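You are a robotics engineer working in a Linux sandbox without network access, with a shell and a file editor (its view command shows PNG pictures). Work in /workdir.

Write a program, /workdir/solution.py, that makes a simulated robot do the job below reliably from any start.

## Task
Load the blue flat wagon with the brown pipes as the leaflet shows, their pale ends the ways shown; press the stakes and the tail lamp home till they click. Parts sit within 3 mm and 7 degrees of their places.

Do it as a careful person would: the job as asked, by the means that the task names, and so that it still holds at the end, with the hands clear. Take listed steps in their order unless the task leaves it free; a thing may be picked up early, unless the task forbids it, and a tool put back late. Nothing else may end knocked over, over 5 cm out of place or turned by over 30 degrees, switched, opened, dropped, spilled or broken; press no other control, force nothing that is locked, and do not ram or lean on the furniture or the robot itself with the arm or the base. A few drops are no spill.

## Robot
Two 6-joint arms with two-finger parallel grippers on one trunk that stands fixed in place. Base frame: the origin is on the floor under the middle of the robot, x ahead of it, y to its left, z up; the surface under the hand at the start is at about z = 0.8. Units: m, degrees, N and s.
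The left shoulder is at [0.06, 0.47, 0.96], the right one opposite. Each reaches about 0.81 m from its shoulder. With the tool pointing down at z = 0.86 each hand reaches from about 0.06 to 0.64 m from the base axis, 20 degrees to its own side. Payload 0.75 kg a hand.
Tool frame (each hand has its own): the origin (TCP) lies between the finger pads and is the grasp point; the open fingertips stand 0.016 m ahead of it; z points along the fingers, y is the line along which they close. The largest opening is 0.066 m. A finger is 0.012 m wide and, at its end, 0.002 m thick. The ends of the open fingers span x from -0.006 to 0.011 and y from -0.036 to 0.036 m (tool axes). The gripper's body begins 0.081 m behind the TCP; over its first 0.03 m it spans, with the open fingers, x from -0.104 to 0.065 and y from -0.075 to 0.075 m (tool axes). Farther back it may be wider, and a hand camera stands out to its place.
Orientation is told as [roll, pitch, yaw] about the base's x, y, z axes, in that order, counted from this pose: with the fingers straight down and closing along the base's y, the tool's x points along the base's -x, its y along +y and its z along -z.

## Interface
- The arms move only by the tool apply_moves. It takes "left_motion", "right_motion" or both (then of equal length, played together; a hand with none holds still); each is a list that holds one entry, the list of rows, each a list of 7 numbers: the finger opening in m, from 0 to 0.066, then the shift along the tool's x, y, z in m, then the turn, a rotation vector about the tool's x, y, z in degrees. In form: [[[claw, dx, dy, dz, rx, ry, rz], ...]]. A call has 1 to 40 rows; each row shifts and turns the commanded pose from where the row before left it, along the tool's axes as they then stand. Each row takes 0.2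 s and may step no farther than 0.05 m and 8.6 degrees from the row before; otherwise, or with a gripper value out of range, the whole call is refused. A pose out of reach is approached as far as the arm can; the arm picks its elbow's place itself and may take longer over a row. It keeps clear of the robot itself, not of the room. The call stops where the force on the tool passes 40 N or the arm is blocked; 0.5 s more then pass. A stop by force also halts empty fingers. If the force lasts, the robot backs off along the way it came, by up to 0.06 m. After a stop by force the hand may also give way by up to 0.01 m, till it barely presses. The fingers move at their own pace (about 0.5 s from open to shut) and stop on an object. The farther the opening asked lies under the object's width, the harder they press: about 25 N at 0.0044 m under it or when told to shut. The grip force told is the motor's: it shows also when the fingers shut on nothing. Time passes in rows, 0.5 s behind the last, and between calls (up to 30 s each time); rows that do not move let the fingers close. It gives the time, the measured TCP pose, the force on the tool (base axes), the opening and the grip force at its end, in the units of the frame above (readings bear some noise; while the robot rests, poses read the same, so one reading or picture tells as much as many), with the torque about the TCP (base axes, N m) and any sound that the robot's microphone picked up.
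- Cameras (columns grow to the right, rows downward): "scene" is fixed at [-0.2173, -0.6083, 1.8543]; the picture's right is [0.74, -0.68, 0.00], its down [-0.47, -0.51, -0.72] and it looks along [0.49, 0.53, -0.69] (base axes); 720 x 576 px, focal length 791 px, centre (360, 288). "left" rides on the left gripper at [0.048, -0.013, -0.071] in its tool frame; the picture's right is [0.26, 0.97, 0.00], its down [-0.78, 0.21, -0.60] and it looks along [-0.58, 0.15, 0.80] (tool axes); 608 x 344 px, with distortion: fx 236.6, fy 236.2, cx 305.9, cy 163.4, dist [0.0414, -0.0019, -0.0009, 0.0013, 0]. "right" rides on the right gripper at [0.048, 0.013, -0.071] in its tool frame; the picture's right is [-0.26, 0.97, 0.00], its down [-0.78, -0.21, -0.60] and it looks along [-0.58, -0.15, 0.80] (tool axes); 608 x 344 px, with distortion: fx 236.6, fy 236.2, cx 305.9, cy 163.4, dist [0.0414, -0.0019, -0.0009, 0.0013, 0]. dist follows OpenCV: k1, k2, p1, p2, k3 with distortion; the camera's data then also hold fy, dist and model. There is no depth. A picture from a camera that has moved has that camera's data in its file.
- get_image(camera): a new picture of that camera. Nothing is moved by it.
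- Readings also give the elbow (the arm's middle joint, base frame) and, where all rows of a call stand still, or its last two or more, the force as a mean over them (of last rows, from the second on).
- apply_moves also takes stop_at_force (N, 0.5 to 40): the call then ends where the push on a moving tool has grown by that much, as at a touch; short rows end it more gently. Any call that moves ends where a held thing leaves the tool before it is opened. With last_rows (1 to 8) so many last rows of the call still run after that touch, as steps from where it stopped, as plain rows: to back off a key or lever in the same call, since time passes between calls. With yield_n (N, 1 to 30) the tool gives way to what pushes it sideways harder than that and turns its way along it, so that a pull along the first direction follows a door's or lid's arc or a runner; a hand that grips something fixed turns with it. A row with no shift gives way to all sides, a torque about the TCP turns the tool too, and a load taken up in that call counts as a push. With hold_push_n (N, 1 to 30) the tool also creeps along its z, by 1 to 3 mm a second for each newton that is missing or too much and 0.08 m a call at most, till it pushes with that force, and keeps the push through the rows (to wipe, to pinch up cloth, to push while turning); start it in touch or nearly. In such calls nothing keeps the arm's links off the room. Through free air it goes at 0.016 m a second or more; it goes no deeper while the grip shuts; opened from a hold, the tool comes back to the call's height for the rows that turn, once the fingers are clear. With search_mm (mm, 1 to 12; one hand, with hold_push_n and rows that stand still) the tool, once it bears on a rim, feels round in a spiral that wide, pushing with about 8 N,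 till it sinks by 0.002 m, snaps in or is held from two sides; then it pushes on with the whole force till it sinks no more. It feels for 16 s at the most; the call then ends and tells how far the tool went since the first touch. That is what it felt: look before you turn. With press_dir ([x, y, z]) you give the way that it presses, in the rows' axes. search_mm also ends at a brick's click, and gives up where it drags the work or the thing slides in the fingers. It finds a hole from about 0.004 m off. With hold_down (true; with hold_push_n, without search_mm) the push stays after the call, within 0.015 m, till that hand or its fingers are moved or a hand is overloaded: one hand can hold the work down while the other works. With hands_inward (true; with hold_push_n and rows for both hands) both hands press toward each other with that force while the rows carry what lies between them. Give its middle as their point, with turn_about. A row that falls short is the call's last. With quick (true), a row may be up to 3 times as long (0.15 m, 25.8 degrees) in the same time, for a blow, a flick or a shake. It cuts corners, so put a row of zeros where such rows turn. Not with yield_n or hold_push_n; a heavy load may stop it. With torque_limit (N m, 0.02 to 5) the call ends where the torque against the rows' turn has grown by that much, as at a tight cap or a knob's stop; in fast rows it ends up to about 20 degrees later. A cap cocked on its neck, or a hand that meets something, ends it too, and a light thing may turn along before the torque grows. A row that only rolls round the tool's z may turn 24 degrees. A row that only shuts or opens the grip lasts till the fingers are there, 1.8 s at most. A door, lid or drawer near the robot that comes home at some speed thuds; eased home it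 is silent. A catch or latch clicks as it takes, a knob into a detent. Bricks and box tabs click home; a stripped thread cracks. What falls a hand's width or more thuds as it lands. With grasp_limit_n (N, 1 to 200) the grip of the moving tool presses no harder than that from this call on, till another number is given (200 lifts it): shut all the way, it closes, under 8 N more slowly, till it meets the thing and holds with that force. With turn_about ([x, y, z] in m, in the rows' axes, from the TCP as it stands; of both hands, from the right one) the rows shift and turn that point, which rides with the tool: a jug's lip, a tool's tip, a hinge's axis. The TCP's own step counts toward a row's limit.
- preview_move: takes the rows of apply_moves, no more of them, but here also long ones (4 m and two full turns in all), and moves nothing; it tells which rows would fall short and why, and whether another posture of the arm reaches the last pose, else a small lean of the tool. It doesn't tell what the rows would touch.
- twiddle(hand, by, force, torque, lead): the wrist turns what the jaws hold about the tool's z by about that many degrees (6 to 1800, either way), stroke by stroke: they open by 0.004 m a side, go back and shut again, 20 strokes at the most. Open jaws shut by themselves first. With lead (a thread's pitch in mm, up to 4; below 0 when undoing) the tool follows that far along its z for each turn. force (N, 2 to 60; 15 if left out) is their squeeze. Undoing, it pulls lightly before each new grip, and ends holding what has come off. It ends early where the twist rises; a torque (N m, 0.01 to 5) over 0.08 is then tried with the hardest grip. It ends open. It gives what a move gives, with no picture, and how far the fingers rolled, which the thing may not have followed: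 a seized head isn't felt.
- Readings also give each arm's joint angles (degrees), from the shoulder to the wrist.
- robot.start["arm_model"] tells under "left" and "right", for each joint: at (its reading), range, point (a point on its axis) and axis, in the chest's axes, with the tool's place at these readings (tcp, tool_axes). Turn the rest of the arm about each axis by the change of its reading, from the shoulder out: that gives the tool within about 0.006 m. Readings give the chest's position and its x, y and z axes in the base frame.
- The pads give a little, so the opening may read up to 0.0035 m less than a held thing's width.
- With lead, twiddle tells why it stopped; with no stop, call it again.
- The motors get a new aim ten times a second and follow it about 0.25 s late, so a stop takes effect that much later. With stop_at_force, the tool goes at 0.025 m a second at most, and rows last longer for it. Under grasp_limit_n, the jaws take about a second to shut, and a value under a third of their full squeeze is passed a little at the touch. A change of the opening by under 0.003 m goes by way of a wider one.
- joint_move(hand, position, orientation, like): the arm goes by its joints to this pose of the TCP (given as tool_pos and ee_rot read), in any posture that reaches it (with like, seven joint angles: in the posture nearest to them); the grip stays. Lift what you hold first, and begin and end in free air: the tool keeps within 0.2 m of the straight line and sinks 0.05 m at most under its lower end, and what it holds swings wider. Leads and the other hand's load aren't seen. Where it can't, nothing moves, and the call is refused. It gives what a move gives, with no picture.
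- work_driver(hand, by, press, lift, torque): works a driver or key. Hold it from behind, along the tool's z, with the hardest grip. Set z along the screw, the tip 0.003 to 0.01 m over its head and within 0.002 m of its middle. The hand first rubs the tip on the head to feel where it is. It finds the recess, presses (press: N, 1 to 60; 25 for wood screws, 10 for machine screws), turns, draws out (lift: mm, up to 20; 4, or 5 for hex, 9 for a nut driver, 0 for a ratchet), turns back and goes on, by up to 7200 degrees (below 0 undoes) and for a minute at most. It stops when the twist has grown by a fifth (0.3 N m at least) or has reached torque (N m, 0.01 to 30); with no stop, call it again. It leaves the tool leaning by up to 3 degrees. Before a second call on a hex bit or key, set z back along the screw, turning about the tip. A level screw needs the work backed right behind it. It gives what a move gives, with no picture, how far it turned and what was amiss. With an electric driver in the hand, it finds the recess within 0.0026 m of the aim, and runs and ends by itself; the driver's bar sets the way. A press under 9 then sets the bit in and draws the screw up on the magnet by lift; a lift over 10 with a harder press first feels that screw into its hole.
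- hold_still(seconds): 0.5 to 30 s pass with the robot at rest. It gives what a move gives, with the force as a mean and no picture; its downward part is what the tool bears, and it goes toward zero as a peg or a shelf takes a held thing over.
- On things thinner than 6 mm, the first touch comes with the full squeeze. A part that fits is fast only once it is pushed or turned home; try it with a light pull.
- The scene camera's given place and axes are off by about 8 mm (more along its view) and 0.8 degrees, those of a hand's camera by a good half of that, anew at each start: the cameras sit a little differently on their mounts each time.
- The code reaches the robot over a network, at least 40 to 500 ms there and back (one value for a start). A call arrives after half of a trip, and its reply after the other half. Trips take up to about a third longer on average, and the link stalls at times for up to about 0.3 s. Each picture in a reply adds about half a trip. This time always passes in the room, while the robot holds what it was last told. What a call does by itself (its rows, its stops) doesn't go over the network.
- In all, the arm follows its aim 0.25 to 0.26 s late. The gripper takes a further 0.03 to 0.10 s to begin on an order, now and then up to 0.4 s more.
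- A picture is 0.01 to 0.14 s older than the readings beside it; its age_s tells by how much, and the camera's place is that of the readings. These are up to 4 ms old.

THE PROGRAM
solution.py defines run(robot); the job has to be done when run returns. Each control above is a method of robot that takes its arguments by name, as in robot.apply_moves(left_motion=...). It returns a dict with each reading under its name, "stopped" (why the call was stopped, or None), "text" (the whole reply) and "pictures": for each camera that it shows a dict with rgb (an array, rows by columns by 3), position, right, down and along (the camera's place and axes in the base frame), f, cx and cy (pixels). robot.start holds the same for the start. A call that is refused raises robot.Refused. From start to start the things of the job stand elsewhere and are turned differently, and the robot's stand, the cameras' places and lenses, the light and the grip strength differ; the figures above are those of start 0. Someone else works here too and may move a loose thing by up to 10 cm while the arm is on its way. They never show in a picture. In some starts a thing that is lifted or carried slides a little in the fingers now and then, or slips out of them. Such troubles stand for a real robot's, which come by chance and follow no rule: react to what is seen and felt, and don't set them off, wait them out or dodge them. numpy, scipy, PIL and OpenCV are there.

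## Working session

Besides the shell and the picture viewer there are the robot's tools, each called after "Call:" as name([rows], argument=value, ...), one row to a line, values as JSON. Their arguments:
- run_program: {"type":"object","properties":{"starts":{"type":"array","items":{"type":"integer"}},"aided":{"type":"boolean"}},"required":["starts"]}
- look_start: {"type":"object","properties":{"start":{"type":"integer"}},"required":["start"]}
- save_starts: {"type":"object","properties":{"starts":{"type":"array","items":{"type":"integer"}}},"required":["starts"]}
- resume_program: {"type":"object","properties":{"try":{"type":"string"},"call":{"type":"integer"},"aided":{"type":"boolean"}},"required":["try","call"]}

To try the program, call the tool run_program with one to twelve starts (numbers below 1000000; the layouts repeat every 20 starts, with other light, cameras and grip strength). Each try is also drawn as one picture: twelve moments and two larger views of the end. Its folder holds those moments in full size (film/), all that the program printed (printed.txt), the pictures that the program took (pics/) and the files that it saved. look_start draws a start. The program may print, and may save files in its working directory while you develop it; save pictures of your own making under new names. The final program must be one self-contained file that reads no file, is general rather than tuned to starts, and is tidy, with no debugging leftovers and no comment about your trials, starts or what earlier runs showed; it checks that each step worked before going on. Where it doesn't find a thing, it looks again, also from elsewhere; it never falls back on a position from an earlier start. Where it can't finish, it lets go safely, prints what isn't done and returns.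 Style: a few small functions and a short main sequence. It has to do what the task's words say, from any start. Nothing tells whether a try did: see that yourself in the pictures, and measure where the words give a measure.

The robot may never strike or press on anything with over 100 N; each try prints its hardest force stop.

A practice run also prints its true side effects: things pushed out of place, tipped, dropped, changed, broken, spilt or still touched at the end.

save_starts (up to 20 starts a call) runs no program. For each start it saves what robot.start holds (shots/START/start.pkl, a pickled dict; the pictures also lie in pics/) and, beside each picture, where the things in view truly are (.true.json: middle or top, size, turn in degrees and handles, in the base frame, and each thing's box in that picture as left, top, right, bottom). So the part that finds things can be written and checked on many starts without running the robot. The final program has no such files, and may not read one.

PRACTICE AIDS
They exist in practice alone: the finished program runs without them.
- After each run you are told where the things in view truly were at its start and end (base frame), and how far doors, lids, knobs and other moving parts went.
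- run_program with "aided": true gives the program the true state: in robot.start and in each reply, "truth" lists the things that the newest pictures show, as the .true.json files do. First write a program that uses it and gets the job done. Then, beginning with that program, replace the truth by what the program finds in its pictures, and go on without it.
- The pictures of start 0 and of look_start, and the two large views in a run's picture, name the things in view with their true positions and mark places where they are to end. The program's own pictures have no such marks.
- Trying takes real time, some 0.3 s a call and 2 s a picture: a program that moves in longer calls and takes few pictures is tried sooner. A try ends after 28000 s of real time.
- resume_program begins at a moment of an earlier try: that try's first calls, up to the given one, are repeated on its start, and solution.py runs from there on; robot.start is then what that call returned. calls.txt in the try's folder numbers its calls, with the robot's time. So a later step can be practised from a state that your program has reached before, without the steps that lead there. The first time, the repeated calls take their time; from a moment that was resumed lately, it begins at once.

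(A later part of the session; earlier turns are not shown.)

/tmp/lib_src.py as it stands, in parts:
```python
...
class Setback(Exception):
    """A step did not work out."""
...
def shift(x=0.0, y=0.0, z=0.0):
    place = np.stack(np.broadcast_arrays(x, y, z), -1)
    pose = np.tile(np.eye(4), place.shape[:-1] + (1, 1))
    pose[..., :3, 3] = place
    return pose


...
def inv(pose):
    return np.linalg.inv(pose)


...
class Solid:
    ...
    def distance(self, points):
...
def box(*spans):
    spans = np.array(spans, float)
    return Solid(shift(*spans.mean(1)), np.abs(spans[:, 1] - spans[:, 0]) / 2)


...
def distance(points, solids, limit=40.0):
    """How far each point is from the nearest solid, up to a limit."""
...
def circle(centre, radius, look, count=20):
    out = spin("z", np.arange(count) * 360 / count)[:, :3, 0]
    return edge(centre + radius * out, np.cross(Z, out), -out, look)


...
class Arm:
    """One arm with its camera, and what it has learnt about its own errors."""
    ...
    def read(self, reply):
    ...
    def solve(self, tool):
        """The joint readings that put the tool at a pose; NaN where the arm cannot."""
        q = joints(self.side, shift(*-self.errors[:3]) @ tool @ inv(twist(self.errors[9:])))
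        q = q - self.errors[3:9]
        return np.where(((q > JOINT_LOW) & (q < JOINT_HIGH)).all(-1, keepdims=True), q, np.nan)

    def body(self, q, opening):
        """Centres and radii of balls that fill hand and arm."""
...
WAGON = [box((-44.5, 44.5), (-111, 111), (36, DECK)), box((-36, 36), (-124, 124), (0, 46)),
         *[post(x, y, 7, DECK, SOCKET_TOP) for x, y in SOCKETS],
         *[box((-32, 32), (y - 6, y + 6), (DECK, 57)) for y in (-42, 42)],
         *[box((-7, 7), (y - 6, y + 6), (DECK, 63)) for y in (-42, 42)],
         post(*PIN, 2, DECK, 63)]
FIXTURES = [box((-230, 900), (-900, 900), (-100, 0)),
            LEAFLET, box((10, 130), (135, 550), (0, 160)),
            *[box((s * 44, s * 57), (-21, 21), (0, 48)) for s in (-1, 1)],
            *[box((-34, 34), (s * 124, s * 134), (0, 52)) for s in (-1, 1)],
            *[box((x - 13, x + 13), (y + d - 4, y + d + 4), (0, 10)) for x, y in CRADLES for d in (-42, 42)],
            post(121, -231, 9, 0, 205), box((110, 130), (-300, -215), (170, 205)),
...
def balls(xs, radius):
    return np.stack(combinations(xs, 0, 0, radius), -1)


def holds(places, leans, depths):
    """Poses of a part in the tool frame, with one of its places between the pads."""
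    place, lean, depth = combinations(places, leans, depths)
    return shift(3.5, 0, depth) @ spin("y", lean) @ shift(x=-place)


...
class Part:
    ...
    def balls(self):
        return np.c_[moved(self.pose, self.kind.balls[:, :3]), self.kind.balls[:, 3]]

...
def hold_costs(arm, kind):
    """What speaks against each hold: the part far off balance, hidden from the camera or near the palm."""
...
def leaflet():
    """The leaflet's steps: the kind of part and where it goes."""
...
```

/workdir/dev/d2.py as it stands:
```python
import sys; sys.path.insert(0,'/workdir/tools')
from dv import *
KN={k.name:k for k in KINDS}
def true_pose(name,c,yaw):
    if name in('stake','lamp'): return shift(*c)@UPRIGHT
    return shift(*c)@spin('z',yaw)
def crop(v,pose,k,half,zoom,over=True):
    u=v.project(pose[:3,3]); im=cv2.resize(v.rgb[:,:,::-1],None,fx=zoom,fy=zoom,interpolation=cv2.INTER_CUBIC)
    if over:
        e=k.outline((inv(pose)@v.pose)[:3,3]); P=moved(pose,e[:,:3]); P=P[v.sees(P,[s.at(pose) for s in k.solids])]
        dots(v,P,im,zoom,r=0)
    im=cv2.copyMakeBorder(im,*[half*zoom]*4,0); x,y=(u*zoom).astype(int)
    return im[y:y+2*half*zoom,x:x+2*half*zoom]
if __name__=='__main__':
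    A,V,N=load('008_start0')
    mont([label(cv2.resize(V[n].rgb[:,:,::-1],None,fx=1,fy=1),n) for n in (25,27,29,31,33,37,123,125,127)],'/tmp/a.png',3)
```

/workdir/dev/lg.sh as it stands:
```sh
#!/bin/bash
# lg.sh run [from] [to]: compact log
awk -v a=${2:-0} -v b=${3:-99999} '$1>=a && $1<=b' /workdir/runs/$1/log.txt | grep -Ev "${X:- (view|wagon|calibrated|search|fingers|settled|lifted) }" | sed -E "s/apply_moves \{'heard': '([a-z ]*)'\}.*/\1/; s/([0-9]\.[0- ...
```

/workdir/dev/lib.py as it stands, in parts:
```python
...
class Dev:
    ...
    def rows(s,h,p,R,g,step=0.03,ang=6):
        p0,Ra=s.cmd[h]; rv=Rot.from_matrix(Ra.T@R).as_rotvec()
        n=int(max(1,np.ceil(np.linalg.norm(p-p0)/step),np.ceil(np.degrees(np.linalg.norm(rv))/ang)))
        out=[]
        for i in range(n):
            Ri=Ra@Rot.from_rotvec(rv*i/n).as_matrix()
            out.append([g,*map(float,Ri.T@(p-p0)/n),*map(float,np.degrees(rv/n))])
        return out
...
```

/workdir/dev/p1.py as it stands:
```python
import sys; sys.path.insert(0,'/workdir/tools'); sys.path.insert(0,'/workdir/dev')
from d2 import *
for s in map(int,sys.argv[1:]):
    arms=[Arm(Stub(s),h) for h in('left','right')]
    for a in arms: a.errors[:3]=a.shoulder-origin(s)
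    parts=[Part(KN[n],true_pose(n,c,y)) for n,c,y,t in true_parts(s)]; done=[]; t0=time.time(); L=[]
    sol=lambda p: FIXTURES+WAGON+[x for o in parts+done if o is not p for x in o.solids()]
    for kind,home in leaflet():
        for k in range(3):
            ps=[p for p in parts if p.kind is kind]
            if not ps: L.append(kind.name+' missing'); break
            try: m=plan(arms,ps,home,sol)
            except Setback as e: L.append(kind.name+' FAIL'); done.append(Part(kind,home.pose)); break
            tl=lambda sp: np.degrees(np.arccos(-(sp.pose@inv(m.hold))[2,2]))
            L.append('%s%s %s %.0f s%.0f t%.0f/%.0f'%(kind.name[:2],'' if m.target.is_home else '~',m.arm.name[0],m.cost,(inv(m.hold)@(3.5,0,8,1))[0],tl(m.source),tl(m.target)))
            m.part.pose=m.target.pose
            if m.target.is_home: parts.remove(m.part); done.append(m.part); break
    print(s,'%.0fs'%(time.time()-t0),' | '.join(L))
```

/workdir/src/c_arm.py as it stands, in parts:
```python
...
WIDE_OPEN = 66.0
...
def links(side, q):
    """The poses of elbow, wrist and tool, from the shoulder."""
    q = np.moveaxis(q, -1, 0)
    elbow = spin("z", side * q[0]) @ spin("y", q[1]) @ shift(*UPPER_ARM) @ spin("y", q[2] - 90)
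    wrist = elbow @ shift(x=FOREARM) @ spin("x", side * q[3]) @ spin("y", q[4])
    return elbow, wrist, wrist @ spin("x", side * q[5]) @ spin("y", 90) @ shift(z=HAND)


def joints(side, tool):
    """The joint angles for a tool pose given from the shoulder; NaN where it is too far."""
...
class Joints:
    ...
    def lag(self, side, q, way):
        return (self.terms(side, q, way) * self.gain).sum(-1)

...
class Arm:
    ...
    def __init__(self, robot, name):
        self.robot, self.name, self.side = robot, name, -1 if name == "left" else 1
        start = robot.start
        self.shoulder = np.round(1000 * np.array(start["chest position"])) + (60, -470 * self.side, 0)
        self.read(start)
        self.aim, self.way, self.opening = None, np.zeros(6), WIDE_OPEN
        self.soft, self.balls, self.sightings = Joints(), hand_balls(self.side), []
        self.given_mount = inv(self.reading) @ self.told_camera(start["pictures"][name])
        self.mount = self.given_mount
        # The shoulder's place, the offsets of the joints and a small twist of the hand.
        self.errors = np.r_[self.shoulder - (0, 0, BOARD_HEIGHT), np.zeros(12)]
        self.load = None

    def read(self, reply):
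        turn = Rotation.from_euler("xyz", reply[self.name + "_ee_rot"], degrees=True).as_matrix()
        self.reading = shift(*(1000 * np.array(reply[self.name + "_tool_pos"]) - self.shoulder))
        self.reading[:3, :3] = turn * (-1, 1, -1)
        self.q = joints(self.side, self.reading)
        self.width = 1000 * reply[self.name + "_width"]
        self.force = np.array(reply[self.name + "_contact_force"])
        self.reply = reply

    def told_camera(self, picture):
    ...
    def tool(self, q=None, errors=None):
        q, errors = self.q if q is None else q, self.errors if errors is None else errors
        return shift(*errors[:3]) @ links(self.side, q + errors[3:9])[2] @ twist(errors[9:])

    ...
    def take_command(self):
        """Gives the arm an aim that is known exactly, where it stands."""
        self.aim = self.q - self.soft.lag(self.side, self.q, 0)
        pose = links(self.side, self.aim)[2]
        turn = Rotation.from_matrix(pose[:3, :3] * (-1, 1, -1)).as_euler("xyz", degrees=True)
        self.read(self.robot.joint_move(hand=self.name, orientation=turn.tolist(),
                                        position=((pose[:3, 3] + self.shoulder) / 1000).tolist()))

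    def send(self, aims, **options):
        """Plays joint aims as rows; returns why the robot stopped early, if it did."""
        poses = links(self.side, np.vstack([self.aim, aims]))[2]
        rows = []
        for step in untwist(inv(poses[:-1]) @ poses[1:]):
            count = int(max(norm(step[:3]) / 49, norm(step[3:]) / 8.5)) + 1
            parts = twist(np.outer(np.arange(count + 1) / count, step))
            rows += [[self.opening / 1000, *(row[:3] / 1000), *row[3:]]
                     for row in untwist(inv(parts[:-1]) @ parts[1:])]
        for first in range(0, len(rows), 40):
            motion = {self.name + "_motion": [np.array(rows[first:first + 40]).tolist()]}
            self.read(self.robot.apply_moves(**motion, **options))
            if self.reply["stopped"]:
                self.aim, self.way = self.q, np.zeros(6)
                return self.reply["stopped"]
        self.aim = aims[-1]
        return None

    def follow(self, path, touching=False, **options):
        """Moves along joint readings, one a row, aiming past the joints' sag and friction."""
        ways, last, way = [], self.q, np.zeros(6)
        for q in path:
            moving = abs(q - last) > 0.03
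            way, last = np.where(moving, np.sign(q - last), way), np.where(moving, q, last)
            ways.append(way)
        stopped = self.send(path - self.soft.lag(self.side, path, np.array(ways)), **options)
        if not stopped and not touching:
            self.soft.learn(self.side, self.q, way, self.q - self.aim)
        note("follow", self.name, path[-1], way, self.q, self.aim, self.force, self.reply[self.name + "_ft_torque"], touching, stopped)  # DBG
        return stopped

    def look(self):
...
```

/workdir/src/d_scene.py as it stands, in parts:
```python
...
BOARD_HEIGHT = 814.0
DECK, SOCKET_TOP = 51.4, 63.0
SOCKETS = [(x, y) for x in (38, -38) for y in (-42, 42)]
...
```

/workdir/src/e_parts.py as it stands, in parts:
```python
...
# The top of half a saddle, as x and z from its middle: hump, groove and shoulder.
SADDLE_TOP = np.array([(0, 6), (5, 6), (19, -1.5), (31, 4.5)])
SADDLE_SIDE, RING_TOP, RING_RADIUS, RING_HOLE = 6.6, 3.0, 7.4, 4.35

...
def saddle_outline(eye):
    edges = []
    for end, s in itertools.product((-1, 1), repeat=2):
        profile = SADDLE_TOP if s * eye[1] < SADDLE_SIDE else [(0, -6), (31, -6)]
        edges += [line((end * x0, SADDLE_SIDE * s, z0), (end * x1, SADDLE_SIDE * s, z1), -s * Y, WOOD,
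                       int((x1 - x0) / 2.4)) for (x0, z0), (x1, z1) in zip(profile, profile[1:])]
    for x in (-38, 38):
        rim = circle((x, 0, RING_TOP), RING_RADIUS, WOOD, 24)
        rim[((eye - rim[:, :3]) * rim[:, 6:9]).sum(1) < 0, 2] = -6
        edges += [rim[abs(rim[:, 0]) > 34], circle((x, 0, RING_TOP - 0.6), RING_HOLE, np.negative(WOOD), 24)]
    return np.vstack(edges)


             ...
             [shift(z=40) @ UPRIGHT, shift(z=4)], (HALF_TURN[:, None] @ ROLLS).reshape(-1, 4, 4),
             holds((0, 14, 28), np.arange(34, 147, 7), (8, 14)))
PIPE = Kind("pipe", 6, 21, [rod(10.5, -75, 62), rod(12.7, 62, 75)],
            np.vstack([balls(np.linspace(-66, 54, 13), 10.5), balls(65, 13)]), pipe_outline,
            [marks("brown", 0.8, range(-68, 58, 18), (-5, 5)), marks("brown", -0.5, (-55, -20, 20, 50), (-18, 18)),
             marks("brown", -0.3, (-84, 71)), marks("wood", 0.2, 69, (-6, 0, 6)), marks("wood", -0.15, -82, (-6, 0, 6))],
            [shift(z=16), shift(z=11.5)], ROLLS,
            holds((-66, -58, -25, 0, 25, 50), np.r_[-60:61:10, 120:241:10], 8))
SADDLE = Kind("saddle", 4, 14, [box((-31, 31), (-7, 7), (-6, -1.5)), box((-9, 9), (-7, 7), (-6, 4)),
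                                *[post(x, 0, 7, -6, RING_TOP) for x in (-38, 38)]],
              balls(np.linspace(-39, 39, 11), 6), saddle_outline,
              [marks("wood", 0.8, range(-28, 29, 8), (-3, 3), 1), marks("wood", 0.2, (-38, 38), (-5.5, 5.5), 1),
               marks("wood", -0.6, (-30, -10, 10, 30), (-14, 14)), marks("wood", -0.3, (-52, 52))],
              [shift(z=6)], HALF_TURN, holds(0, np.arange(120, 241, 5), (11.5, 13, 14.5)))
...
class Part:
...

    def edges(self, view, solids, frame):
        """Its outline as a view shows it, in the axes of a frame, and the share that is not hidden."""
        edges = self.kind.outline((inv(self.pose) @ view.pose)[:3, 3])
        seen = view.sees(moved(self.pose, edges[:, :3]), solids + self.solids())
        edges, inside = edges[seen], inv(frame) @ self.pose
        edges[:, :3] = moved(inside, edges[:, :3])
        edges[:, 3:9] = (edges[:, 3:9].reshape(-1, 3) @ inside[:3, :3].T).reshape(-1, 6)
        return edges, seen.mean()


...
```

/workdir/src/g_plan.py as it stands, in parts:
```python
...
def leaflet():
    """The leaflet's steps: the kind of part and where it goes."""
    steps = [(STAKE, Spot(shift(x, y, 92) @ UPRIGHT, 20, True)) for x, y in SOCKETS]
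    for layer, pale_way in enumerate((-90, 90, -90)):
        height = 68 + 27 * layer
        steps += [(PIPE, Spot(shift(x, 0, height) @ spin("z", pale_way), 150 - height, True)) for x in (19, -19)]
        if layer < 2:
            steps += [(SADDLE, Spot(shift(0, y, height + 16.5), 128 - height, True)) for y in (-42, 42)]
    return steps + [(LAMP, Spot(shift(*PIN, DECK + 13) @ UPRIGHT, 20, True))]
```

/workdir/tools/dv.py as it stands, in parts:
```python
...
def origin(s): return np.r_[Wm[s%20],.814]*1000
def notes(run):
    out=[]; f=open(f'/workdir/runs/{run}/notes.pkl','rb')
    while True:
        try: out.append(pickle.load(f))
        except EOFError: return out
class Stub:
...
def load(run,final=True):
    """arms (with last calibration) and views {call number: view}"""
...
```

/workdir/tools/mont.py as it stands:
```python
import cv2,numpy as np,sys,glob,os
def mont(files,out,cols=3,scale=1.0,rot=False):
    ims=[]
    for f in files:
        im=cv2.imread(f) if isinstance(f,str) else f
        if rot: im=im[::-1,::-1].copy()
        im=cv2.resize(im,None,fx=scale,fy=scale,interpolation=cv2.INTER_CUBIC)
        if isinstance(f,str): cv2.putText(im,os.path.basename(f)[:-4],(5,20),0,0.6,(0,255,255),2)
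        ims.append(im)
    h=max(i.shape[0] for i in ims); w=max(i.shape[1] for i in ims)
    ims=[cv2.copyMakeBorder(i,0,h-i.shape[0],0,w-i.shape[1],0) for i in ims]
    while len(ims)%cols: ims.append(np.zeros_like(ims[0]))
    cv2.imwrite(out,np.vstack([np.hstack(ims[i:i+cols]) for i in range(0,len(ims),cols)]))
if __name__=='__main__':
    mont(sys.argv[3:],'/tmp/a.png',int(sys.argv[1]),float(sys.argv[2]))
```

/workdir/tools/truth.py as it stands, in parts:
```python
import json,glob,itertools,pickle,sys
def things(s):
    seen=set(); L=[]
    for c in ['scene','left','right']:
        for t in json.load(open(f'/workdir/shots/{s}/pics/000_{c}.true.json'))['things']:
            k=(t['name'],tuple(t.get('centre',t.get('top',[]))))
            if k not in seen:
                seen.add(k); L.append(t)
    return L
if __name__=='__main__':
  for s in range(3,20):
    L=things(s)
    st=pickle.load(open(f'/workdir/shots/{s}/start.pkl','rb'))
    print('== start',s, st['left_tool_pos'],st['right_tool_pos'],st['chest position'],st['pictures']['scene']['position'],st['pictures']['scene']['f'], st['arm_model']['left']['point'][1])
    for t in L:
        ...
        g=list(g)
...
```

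View /tmp/a.png

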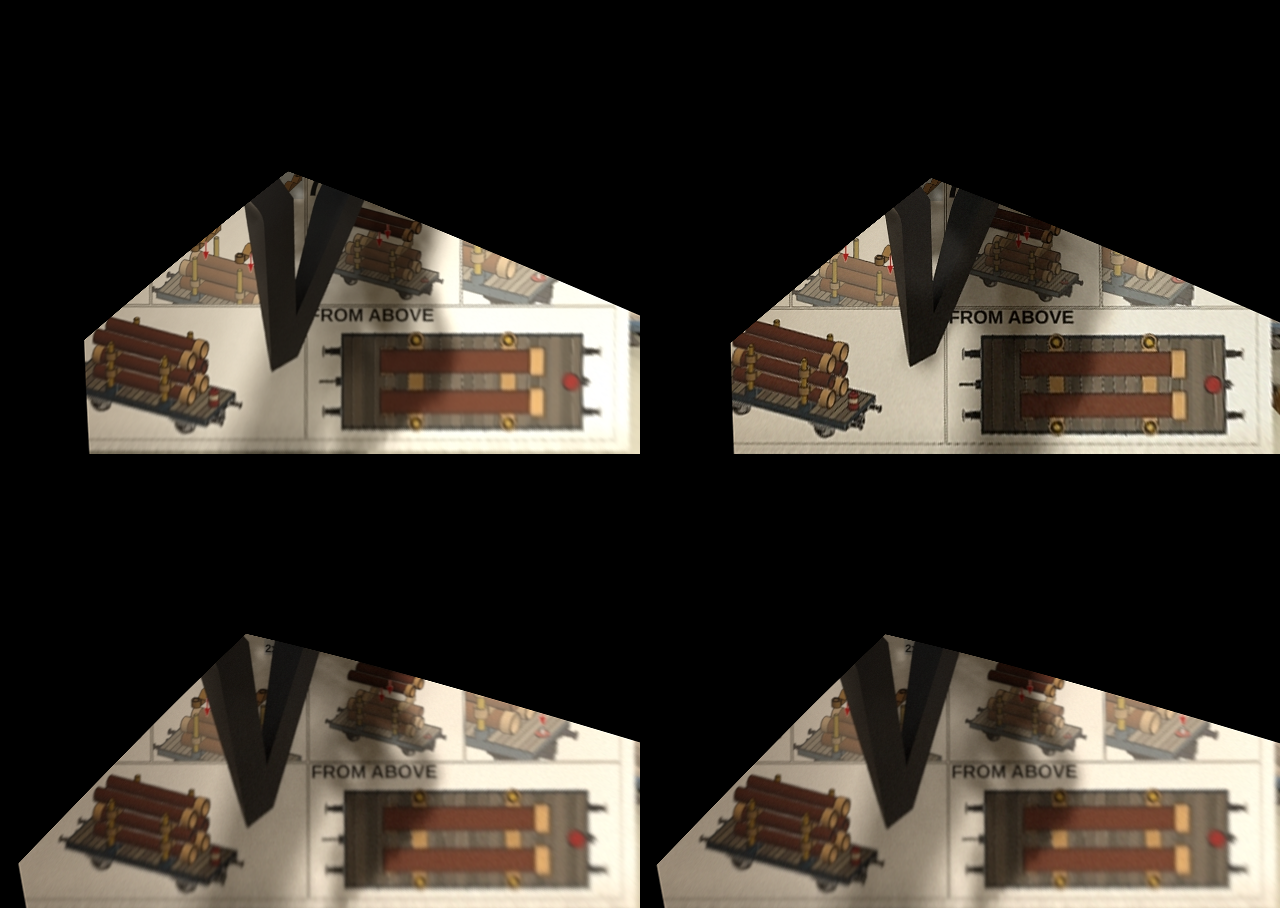

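```bash
cd /workdir; python - <<'E'
import re
p='src/e_parts.py'; s=open(p).read()
s=s.replace("SADDLE_TOP = np.array([(0, 6), (5, 6), (19, -1.5), (31, 4.5)])","SADDLE_TOP = np.array([(0, 6), (4.4, 6), (19, -3.2), (31, 5.5)])")
s=s.replace("SADDLE_SIDE, RING_TOP, RING_RADIUS, RING_HOLE = 6.6, 3.0, 7.4, 4.35","SADDLE_SIDE, RING_TOP, RING_RADIUS, RING_HOLE = 6.9, 5.8, 7.5, 4.5")
s=s.replace("circle((x, 0, RING_TOP - 0.6), RING_HOLE","circle((x, 0, RING_TOP), RING_HOLE")
s=s.replace("box((-31, 31), (-7, 7), (-6, -1.5))","box((-31, 31), (-7, 7), (-6, -3))")
open(p,'w').write(s)
p='src/g_plan.py'; s=open(p).read()
s=s.replace("height = 68 + 27 * layer","height = 67.6 + 26.6 * layer")
open(p,'w').write(s)
E
dev/lg.sh 012_start4 0 400 | tail -22; cat runs/012_start4/printed.txt | tail; (time python dev/p1.py 0 3 8 11 13) 2>&1
```

```text
86 down 3 [0 0] [-0 .46 1.9] [-5.5 3.2 -.5]
87 reply snap
87 down -1 [0 0] [-.15 .19 -.58] [.8 0 2]
88 inhand [1.8 1 -1.49 .11 -.77 -.06] .54 .49 .01
88 local [1.24 1.25 -.6 -.08 .25 .26] 60.19 .5
93 PLAN stake left .41 True [3.5 0 8 0 104 0]
95 before stake 66 90 [.49 -.09 -.43] .69 1
100 gripped 6.6 32.8 [-1.2 1.3 .7]
103 inhand [.6 .39 .31 -.19 -.18 .05] .64 .7 .43
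103 local [.63 .09 -.45 0 .11 .4] 148.66 .6
104 down 16 [0 0] [-1.72 3 12.12] [-5.7 2.8 -1.1]
105 inhand [.67 .39 .29 -.1 .18 .03] .65 .7 .55
105 local [.62 .58 -.22 .05 .17 .34] 125.08 .57
106 down 13 [0 0] [-2.11 -.96 12.23] [6.2 -3.3 .1]
107 down 5 [0 0] [-.28 -.13 5.62] [.4 -.4 2.1]
108 down 3 [0 0] [-.22 -.11 2.71] [1.6 -1.2 1.1]
109 down -1 [0 0] [-.4 -.05 .16] [1.2 -2 3.5]
110 reply snap
110 down -4 [0 0] [.01 -.57 -1.04] [-5.2 3.9 2.4]
111 inhand [.6 .33 .3 .03 .02 -0] .61 .49 .39
111 local [.56 .03 -.11 .04 .27 .24] 112.71 .53
116 PLAN stake left .25 True [3.5 0 8 0 104 0]
    travel(arm, q, solids + part.solids())
    ~~~~~~^^^^^^^^^^^^^^^^^^^^^^^^^^^^^^^^
  File "solution.py", line 856, in travel
    path, gaps = route(arm, goal, solids, margin)
                 ~~~~~^^^^^^^^^^^^^^^^^^^^^^^^^^^
  File "solution.py", line 847, in route
    raise Setback("there is no free way")
<run_path>.Setback: there is no free way

228.6 116
0 16s st l 1 s0 t28/28 | st l 0 s-0 t14/14 | st l 0 s-0 t14/14 | st l 0 s0 t7/7 | pi l 10 s25 t31/20 | pi l 4 s-66 t16/16 | sa l 5 s-3 t25/25 | sa l 3 s-1 t10/10 | pi r 9 s-58 t31/41 | pi r 8 s0 t23/41 | saddle FAIL | saddle FAIL | pi r 8 s0 t40/46 | pi r 4 s0 t32/46 | la~ l 0 s7 t0/0 | la r 1 s4 t28/28
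3 17s st l 1 s-0 t14/14 | st l 0 s0 t7/7 | st l 0 s0 t7/7 | st l 0 s0 t7/7 | pi l 5 s25 t31/20 | pi l 3 s-66 t16/16 | sa l 4 s-2 t15/15 | sa l 3 s-1 t10/10 | pi r 5 s-66 t23/31 | pi r 4 s-0 t20/41 | sa l 4 s-2 t15/15 | saddle FAIL | pi r 4 s0 t40/46 | pi r 3 s0 t32/38 | la l 8 s4 t42/42
8 21s st l 1 s0 t21/21 | st l 0 s-0 t14/14 | st l 0 s0 t7/7 | st l 0 s0 t7/7 | pi l 3 s0 t12/12 | pi l 2 s0 t16/16 | sa l 3 s-2 t20/20 | sa l 3 s-1 t10/10 | pi l 4 s0 t26/26 | pi l 4 s0 t31/31 | saddle FAIL | saddle FAIL | pi~ r 3 s0 t31/20 | pi l 1 s0 t16/16 | pi~ r 6 s0 t38/30 | pi l 1 s0 t16/16 | la l 4 s4 t42/42
11 30s st l 4 s-0 t49/49 | st l 3 s0 t42/42 | st l 2 s0 t28/28 | st l 0 s0 t21/21 | pipe FAIL | pi l 7 s-66 t26/26 | sa l 8 s-5 t45/45 | sa l 5 s-3 t30/30 | pipe FAIL | pi~ r 1 s0 t0/0 | pi l 5 s0 t38/38 | sa l 8 s5 t45/45 | sa l 5 s-3 t30/30 | pi~ r 1 s0 t12/0 | pi l 4 s0 t41/46 | pi~ r 1 s0 t16/10 | pi l 4 s0 t41/41 | la~ l 1 s4 t7/7 | la r 4 s4 t42/42
13 34s st l 2 s0 t35/35 | st l 2 s0 t28/28 | st l 1 s0 t21/21 | st l 0 s0 t7/7 | pipe FAIL | pi l 4 s-66 t16/16 | sa l 6 s-4 t35/35 | sa l 4 s-2 t20/20 | pi~ r 1 s0 t0/0 | pi l 7 s0 t31/23 | pi r 9 s0 t46/52 | sa l 6 s-4 t35/35 | sa l 4 s-3 t30/30 | pi~ r 1 s0 t12/0 | pi l 3 s0 t32/32 | pipe FAIL | la~ l 0 s7 t0/0 | la r 2 s4 t35/35

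real	1m58.696s
user	3m18.818s
sys	0m2.804s
```

```bash
cd /workdir; cat > dev/p2.py <<'E'
import sys; sys.path.insert(0,'/workdir/tools'); sys.path.insert(0,'/workdir/dev')
from d2 import *
def why(s,step,kind=None):
    arms=[Arm(Stub(s),h) for h in('left','right')]
    for a in arms: a.errors[:3]=a.shoulder-origin(s)
    steps=leaflet(); kind,spot=steps[step]
    solids=FIXTURES+WAGON+[x for k,h in steps[:step] for x in Part(k,h.pose).solids()]
    for arm in arms:
        poses=spot.pose@kind.turns; tools=poses[:,None]@inv(kind.holds)
        q=arm.solve(np.stack([tools,tools@shift(z=-15),tools@shift(z=-32),shift(z=spot.rise)@tools]))
        ok=~np.isnan(q).any(3)&(tools[...,2,2]<-0.3)
        print(s,step,arm.name,'reach',ok.sum((1,2)),'all',ok.all(0).sum())
        u=ok.all(0)
        if not u.any(): continue
        c,r=arm.body(q[:,u],kind.width+6); g=distance(c,solids,60.)-r
        g2=g-np.clip(np.r_[10-arm.balls[:,2],np.full(11,200)]/30,0,8)
        best=np.argsort(-g2.min((0,2)))[:5]; hc=hold_costs(arm,kind); idx=np.argwhere(u)
        for b in best:
            h=kind.holds[idx[b,1]]; t=tools[u][b]
            print('   gaps',g2[:,b].min(1),'ball',g2[:,b].argmin(1),'s %.0f'%(inv(h)@(3.5,0,8,1))[0],'z',t[:3,2],'x',t[:3,0],'q',q[0,u][b].round(),'hc %.0f'%hc[idx[b,1]])
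why(11,4); why(13,4); why(0,4)
E
python dev/p2.py; python - <<'E'
import sys; sys.path.insert(0,'/workdir/tools')
from dv import *
N=notes('012_start4'); n=0; last=None
for r in N:
    if r[0]=='view': n=r[2]['n']
    if r[0]=='follow':
        if 95<=n<=105: print(n,'err',r[4]-r[2],'way',r[3],'lag',r[4]-r[5], 'dq',(r[2]-last) if last is not None else '')
        last=r[4]
E
```

```text
11 4 left reach [450 456 463 386] all 353
   gaps [ 0.07  5.83 11.33 11.33] ball [84 84 93 93] s 0 z [ 0.59  0.   -0.81] x [ 0. -1.  0.] q [ 41.  51.  49. -28.  55. 142.] hc 0
   gaps [-1.52  5.87 10.7  11.33] ball [ 0 71 61 93] s 0 z [ 0.87  0.   -0.5 ] x [-0.  1.  0.] q [ 45.  47.  69. -74.  40.   7.] hc 0
   gaps [-2.89 -3.84  2.55 10.91] ball [71 71 59 58] s -25 z [ 0.85  0.17 -0.49] x [-0.15  0.98  0.09] q [ 46.  50.  65. -71.  51.   3.] hc 1
   gaps [-4.9   0.27  6.4  11.33] ball [65 59 47 93] s -58 z [ 0.73 -0.17 -0.66] x [-0.13 -0.98  0.12] q [ 35.  36.  84. -51.  21. 162.] hc 2
   gaps [-5.12 -0.49  4.9  11.33] ball [49 49 43 93] s 0 z [ 0.95  0.   -0.31] x [ 0. -1.  0.] q [  46.   48.   76.  -99.   44. -149.] hc 0
11 4 right reach [20 35 60 27] all 12
   gaps [-3.47  3.42  7.6  11.33] ball [ 2 48 36 93] s 50 z [ 0.48  0.77 -0.43] x [-0.57  0.64  0.51] q [38. 60. 47. 63. 20. 54.] hc 2
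   gaps [-3.62  4.3  10.57 11.33] ball [19  1 41 93] s 50 z [ 0.48  0.77 -0.43] x [ 0.57 -0.64 -0.51] q [  39.   60.   48.   62.   20. -124.] hc 2
   gaps [-3.74  2.71 11.33 11.33] ball [22  4 93 93] s 50 z [ 0.57  0.64 -0.51] x [-0.48  0.77  0.43] q [41. 59. 46. 22. 17. 95.] hc 2
   gaps [-4.44  2.84 11.33 11.33] ball [19  1 93 93] s 50 z [ 0.57  0.64 -0.51] x [ 0.48 -0.77 -0.43] q [ 42.  59.  46.  19.  18. -82.] hc 1
   gaps [-4.97  1.31 10.49 11.33] ball [19  1  1 93] s 50 z [ 0.75  0.5  -0.43] x [ 0.43 -0.87 -0.25] q [ 47.  59.  50. -55.  14. -14.] hc 2
13 4 left reach [585 582 582 572] all 508
   gaps [ 2.43  5.89 10.68 11.33] ball [ 1 71 61 93] s 0 z [ 0.41  0.   -0.91] x [ 0. -1.  0.] q [ 42.  47.  52. -18.  64. 137.] hc 0
   gaps [ 0.07  5.83 11.33 11.33] ball [84 84 93 93] s 0 z [ 0.59  0.   -0.81] x [ 0. -1.  0.] q [ 44.  42.  66. -33.  49. 151.] hc 0
   gaps [-1.52  5.87 10.7  11.33] ball [ 0 71 61 93] s 0 z [ 0.87  0.   -0.5 ] x [-0.  1.  0.] q [ 50.  41.  81. -80.  42.  17.] hc 0
   gaps [-1.95  6.54  8.79 11.33] ball [79 79 70 93] s 25 z [ 0.2  -0.34 -0.92] x [ 0.07  0.94 -0.33] q [ 36.  50.  46.  11.  63. -59.] hc 1
   gaps [-3.33  2.91  9.32 11.33] ball [84 70 64 93] s -66 z [ 0.85 -0.17 -0.49] x [-0.15 -0.98  0.09] q [  40.   30.  103. -112.   26. -135.] hc 2
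13 4 right reach [ 87 108 142  82] all 61
   gaps [-3.06  1.33  6.49 11.33] ball [ 0 48 36 93] s 50 z [ 0.2   0.87 -0.46] x [-0.35  0.5   0.79] q [36. 57. 51. 70. 38. 66.] hc 2
   gaps [-3.15  7.14 11.33 11.33] ball [ 3 53 93 93] s 50 z [ 0.1   0.87 -0.49] x [ 0.18 -0.5  -0.85] q [ 35.  62.  40.  61.  48. -93.] hc 2
   gaps [-3.17  5.13 10.95 11.33] ball [ 2 42 36 93] s 50 z [ 0.1   0.87 -0.49] x [-0.18  0.5   0.85] q [35. 62. 41. 62. 47. 86.] hc 2
   gaps [-3.19  2.95  9.47 11.33] ball [ 5 53 41 93] s 50 z [ 0.2   0.87 -0.46] x [ 0.35 -0.5  -0.79] q [  36.   57.   51.   69.   38. -112.] hc 2
   gaps [-3.22  6.88 11.33 11.33] ball [ 7  1 93 93] s 50 z [ 0.26  0.77 -0.59] x [ 0.31 -0.64 -0.7 ] q [ 39.  56.  48.  47.  36. -92.] hc 2
0 4 left reach [793 778 758 732] all 686
   gaps [ 4.94 11.33 11.33 11.33] ball [ 0 93 93 93] s 0 z [ 0.21  0.   -0.98] x [-0.  1.  0.] q [ 43.  46.  51.  -8.  74. -45.] hc 0
   gaps [ 4.94 11.33 11.33 11.33] ball [ 1 93 93 93] s 0 z [ 0.21  0.   -0.98] x [ 0. -1.  0.] q [ 42.  45.  54.  -8.  73. 134.] hc 0
   gaps [ 3.32  6.59 11.2  11.33] ball [ 7 71 65 93] s 25 z [ 0.   -0.34 -0.94] x [-0.    0.94 -0.34] q [ 36.  48.  50.  17.  71. -58.] hc 1
   gaps [ 2.43  5.89 10.68 11.33] ball [ 1 71 61 93] s 0 z [ 0.41  0.   -0.91] x [ 0. -1.  0.] q [ 45.  39.  68. -20.  58. 144.] hc 0
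   gaps [ 0.07  5.83 11.33 11.33] ball [84 84 93 93] s 0 z [ 0.59  0.   -0.81] x [ 0. -1.  0.] q [ 48.  35.  79. -37.  47. 160.] hc 0
0 4 right reach [169 211 229 157] all 119
   gaps [-2.07  7.01 11.33  9.41] ball [ 5  0 93  4] s 50 z [-0.    0.77 -0.64] x [-0.   -0.64 -0.77] q [ 39.  56.  45.  48.  53. -73.] hc 2
   gaps [-2.17  6.91 11.33  9.51] ball [ 0  5 93  1] s 50 z [-0.    0.77 -0.64] x [-0.    0.64  0.77] q [ 38.  56.  47.  49.  53. 106.] hc 2
   gaps [-2.79  7.98 11.33  7.29] ball [ 2  0 93  4] s 50 z [-0.1   0.87 -0.49] x [-0.18 -0.5  -0.85] q [ 36.  60.  43.  64.  58. -75.] hc 2
   gaps [-2.82  6.49 11.33 11.33] ball [ 8  5 93 93] s 50 z [ 0.16  0.64 -0.75] x [-0.13  0.77  0.63] q [ 42.  52.  51.  31.  46. 112.] hc 2
   gaps [-2.84  7.89 11.33  7.4 ] ball [ 3  5 93  1] s 50 z [-0.1   0.87 -0.49] x [0.18 0.5  0.85] q [ 35.  60.  46.  65.  58. 103.] hc 2
95 err [-0.12 -0.02  0.05  0.07  0.2  -0.14] way [ 1.  1.  1. -1. -1.  1.] lag [-0.48  0.1   0.19  0.33  0.4  -0.52] dq [  0.7    9.18   5.09  -0.76 -15.56   1.39]
95 err [-0.02 -0.04  0.26 -0.02  0.23 -0.2 ] way [ 1.  1.  1. -1. -1.  1.] lag [-0.4   0.1   0.38  0.26  0.46 -0.61] dq [ 0.1   4.63  0.54 -0.07 -5.41  0.12]
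95 err [-0.03  0.06  0.08 -0.3  -0.01  0.49] way [ 0.  1. -1.  0. -1.  1.] lag [-0.09  0.19  0.89 -0.21  0.25  0.06] dq [ 0.02  0.04 -0.26  0.02 -0.23  0.2 ]
95 err [-0.05 -0.33  0.22 -0.28  0.11  0.05] way [ 0. -1. -1.  1.  1. -1.] lag [-0.11  0.82  1.1  -0.37  0.09  0.33] dq [ 0.06 -3.61 -1.99 -0.05  5.39  0.16]
95 err [ 0.1   0.01 -0.24  0.14  0.01 -0.11] way [-1.  1. -1.  1. -1. -1.] lag [ 0.37  0.54  0.81 -0.12  0.24  0.19] dq [  6.83  43.86 -76.3    7.51  35.49 -31.05]
103 err [-0.13 -0.09  0.81 -0.09 -0.03 -0.06] way [-1.  1.  1. -1. -1.  1.] lag [ 0.15  0.44  1.06  0.09  0.19 -0.43] dq [-0.13  0.5   0.07 -0.07 -0.05  0.48]
105 err [ 0.2  -0.05  0.2  -0.03  0.12 -0.07] way [ 1. -1.  1.  1. -1. -1.] lag [-0.18  1.98  0.58 -0.26  0.34  0.2 ] dq [ 0.06 -0.08  0.07  0.23 -0.94 -0.21]
105 err [ 0.02 -0.11  0.09  0.03 -0.04 -0.08] way [-1.  1.  1.  1. -1. -1.] lag [ 0.28  0.4   0.51 -0.21  0.2   0.18] dq [-0.2   0.3   0.9   0.09 -1.45 -0.1 ]
105 err [ 0.   -0.17  0.39  0.07 -0.39  0.01] way [ 0.  1.  1.  0. -1.  1.] lag [-0.04  0.34  0.81  0.02 -0.15 -0.37] dq [-0.02  0.18  0.17 -0.01 -0.29  0.04]
105 err [ 0.07 -0.33  0.4  -0.1  -0.32  0.01] way [ 0.  1.  1. -1. -1. -1.] lag [ 0.02  0.18  0.82  0.05 -0.08  0.27] dq [-0.    0.32  0.12 -0.03 -0.26 -0.09]
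105 err [-0.03 -0.19 -0.18  0.23  0.19 -0.17] way [-1.  1. -1.  1. -1. -1.] lag [ 0.23  0.32  0.85 -0.    0.43  0.09] dq [-0.06  0.45 -0.03  0.13 -0.16 -0.08]
```

```bash
cd /workdir; mkdir -p old; cp -r src old/src_1224a; git init -q . 2>/dev/null; python - <<'E'
p='src/c_arm.py'; s=open(p).read()
s=s.replace('''        self.read(start)
        self.aim, self.way, self.opening = None, np.zeros(6), WIDE_OPEN
''','''        self.aim, self.opening, self.has_clicked = None, WIDE_OPEN, False
        self.read(start)
''')
s=s.replace('''        self.load = None

    def read''','''        # What it holds, posed in the tool frame: as last seen, and as it is expected to sit.
        self.load, self.hold = None, None
        self.tint = None

    def read''')
s=s.replace('''        self.force = np.array(reply[self.name + "_contact_force"])
        self.reply = reply
''','''        self.has_clicked |= any(sound in str(reply.get("heard")) for sound in ("snap", "click"))
        self.force, self.reply = np.array(reply[self.name + "_contact_force"]), reply  # DBG
''')
s=s.replace('''        """Plays joint aims as rows; returns why the robot stopped early, if it did."""''','''        """Plays joint aims as rows."""''')
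s=s.replace('''    def send(self, aims, **options):''','''    def send(self, aims):''')
s=s.replace('''            self.read(self.robot.apply_moves(**motion, **options))
            if self.reply["stopped"]:
                self.aim, self.way = self.q, np.zeros(6)
                return self.reply["stopped"]
        self.aim = aims[-1]
        return None

    def follow(self, path, touching=False, **options):
        """Moves along joint readings, one a row, aiming past the joints' sag and friction."""
''','''            reply = self.robot.apply_moves(**motion)
            self.read(reply)
            if reply["stopped"]:
                self.take_command()
                raise Setback(f"the {self.name} arm was stopped ({reply['stopped']})")
        self.aim = aims[-1]

    def grip(self, opening):
        if opening != self.opening:
            self.opening = opening
            self.send(np.array([self.aim] * 3))

    def follow(self, path, touching=False):
        """Moves along joint readings, one a row, aiming past the joints' sag and friction."""
        if np.isnan(path).any():
            raise Setback("the place is out of reach")
''')
s=s.replace('''        stopped = self.send(path - self.soft.lag(self.side, path, np.array(ways)), **options)
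        if not stopped and not touching:
''','''        self.send(path - self.soft.lag(self.side, path, np.array(ways)))
        if not touching:
''')
s=s.replace('''touching, stopped)  # DBG
        return stopped
''','''touching, None)  # DBG
''')
s=s.replace('''        self.reading = shift(*(1000 * np.array(reply[self.name + "_tool_pos"]) - self.shoulder))
        self.reading[:3, :3] = turn * (-1, 1, -1)
        self.q = joints(self.side, self.reading)
''','''        tool = shift(*(1000 * np.array(reply[self.name + "_tool_pos"]) - self.shoulder))
        tool[:3, :3] = turn * (-1, 1, -1)
        self.q = joints(self.side, tool)
''')
s=s.replace("self.given_mount = inv(self.reading) @","self.given_mount = inv(links(self.side, self.q)[2]) @")
open(p,'w').write(s)

p='src/e_parts.py'; s=open(p).read()
s=s.replace("holds((0, 14, 28), np.arange(34, 147, 7), (8, 14)))","holds((0, 14, 28), np.arange(34, 147, 7), (8, 16.5)))")
s=s.replace("holds((-66, -58, -25, 0, 25, 50), np.r_[-60:61:10, 120:241:10], 8))","holds((-66, -58, -25, -12, 0, 12, 25, 50), np.r_[-50:51:10, 130:231:10], (8, 12)))")
s=s.replace('''    def edges(self, view, solids, frame):''','''    def is_on_wagon(self):
        x, y, z = self.pose[:3, 3]
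        return abs(x) < 50 and abs(y) < 125 and z > DECK

    def rise(self):
        """How far it has to go straight up to come free."""
        between_stakes = self.is_on_wagon() and self.kind in (PIPE, SADDLE)
        return max(24.0, between_stakes * (STAKE_TOP + 18 - self.pose[2, 3]))

    def opening(self):
        return self.kind.width + (6 if self.is_on_wagon() else 10)

    def edges(self, view, solids, frame):''')
open(p,'w').write(s)
p='src/d_scene.py'; s=open(p).read()
s=s.replace("DECK, SOCKET_TOP = 51.4, 63.0","DECK, SOCKET_TOP, STAKE_TOP = 51.4, 63.0, 132.0")
open(p,'w').write(s)
E
grep -n "self.way\|\.reading" src/*.py tools/dv.py; grep -n "truth" runs/011_start4/calls.txt | head -2; python - <<'E'
import sys; sys.path.insert(0,'/workdir/tools')
from dv import *
A,V,N=load('011_start4')
v=V[max(V)]
for t in v.truth[:30]:
    if t['name'].split()[-1] in ('stake','saddle','pipe','lamp'): print({k:t[k] for k in t if k not in('box','size')})
for r in N:
    if r[0]=='reply': print(r[2:])
E
```

```text
{'name': 'brown pipe', 'centre': [0.511, 0.093, 0.882], 'yaw': -90.0, 'tilt': 15, 'foot_top_z': [0.865, 0.898]}
{'name': 'brown pipe', 'centre': [0.474, 0.092, 0.882], 'yaw': -90.0, 'tilt': 6, 'foot_top_z': [0.867, 0.896]}
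{'name': 'wooden saddle', 'centre': [0.359, 0.144, 0.82], 'yaw': -71.0, 'tilt': 0, 'foot_top_z': [0.814, 0.826]}
{'name': 'wooden saddle', 'centre': [0.364, 0.079, 0.82], 'yaw': -91.0, 'tilt': 0, 'foot_top_z': [0.814, 0.826]}
{'name': 'brown pipe', 'centre': [0.424, -0.13, 0.83], 'yaw': -90.0, 'tilt': 0, 'foot_top_z': [0.817, 0.843]}
{'name': 'brown pipe', 'centre': [0.471, -0.13, 0.83], 'yaw': -90.0, 'tilt': 0, 'foot_top_z': [0.817, 0.843]}
{'name': 'wooden saddle', 'centre': [0.404, 0.036, 0.82], 'yaw': 93.0, 'tilt': 0, 'foot_top_z': [0.814, 0.826]}
{'name': 'wooden saddle', 'centre': [0.364, -0.016, 0.82], 'yaw': -90.0, 'tilt': 0, 'foot_top_z': [0.814, 0.826]}
{'name': 'brown pipe', 'centre': [0.518, -0.13, 0.83], 'yaw': -90.0, 'tilt': 0, 'foot_top_z': [0.817, 0.843]}
{'name': 'brown pipe', 'centre': [0.565, -0.13, 0.83], 'yaw': -90.0, 'tilt': 0, 'foot_top_z': [0.817, 0.843]}
{'name': 'yellow stake', 'centre': [0.531, 0.136, 0.906], 'yaw': -66.0, 'tilt': 0, 'foot_top_z': [0.866, 0.946]}
{'name': 'yellow stake', 'centre': [0.407, 0.11, 0.818], 'yaw': 50.0, 'tilt': 90, 'foot_top_z': [0.813, 0.823]}
{'name': 'yellow stake', 'centre': [0.531, 0.052, 0.907], 'yaw': -102.0, 'tilt': 0, 'foot_top_z': [0.867, 0.947]}
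{'name': 'yellow stake', 'centre': [0.455, 0.136, 0.906], 'yaw': -90.0, 'tilt': 0, 'foot_top_z': [0.866, 0.946]}
{'name': 'red tail lamp', 'centre': [0.358, 0.455, 0.826], 'yaw': -8.0, 'tilt': 0, 'foot_top_z': [0.814, 0.838]}
({'heard': 'snap'}, ['heard: snap'])
({'heard': 'snap'}, ['heard: snap'])
```

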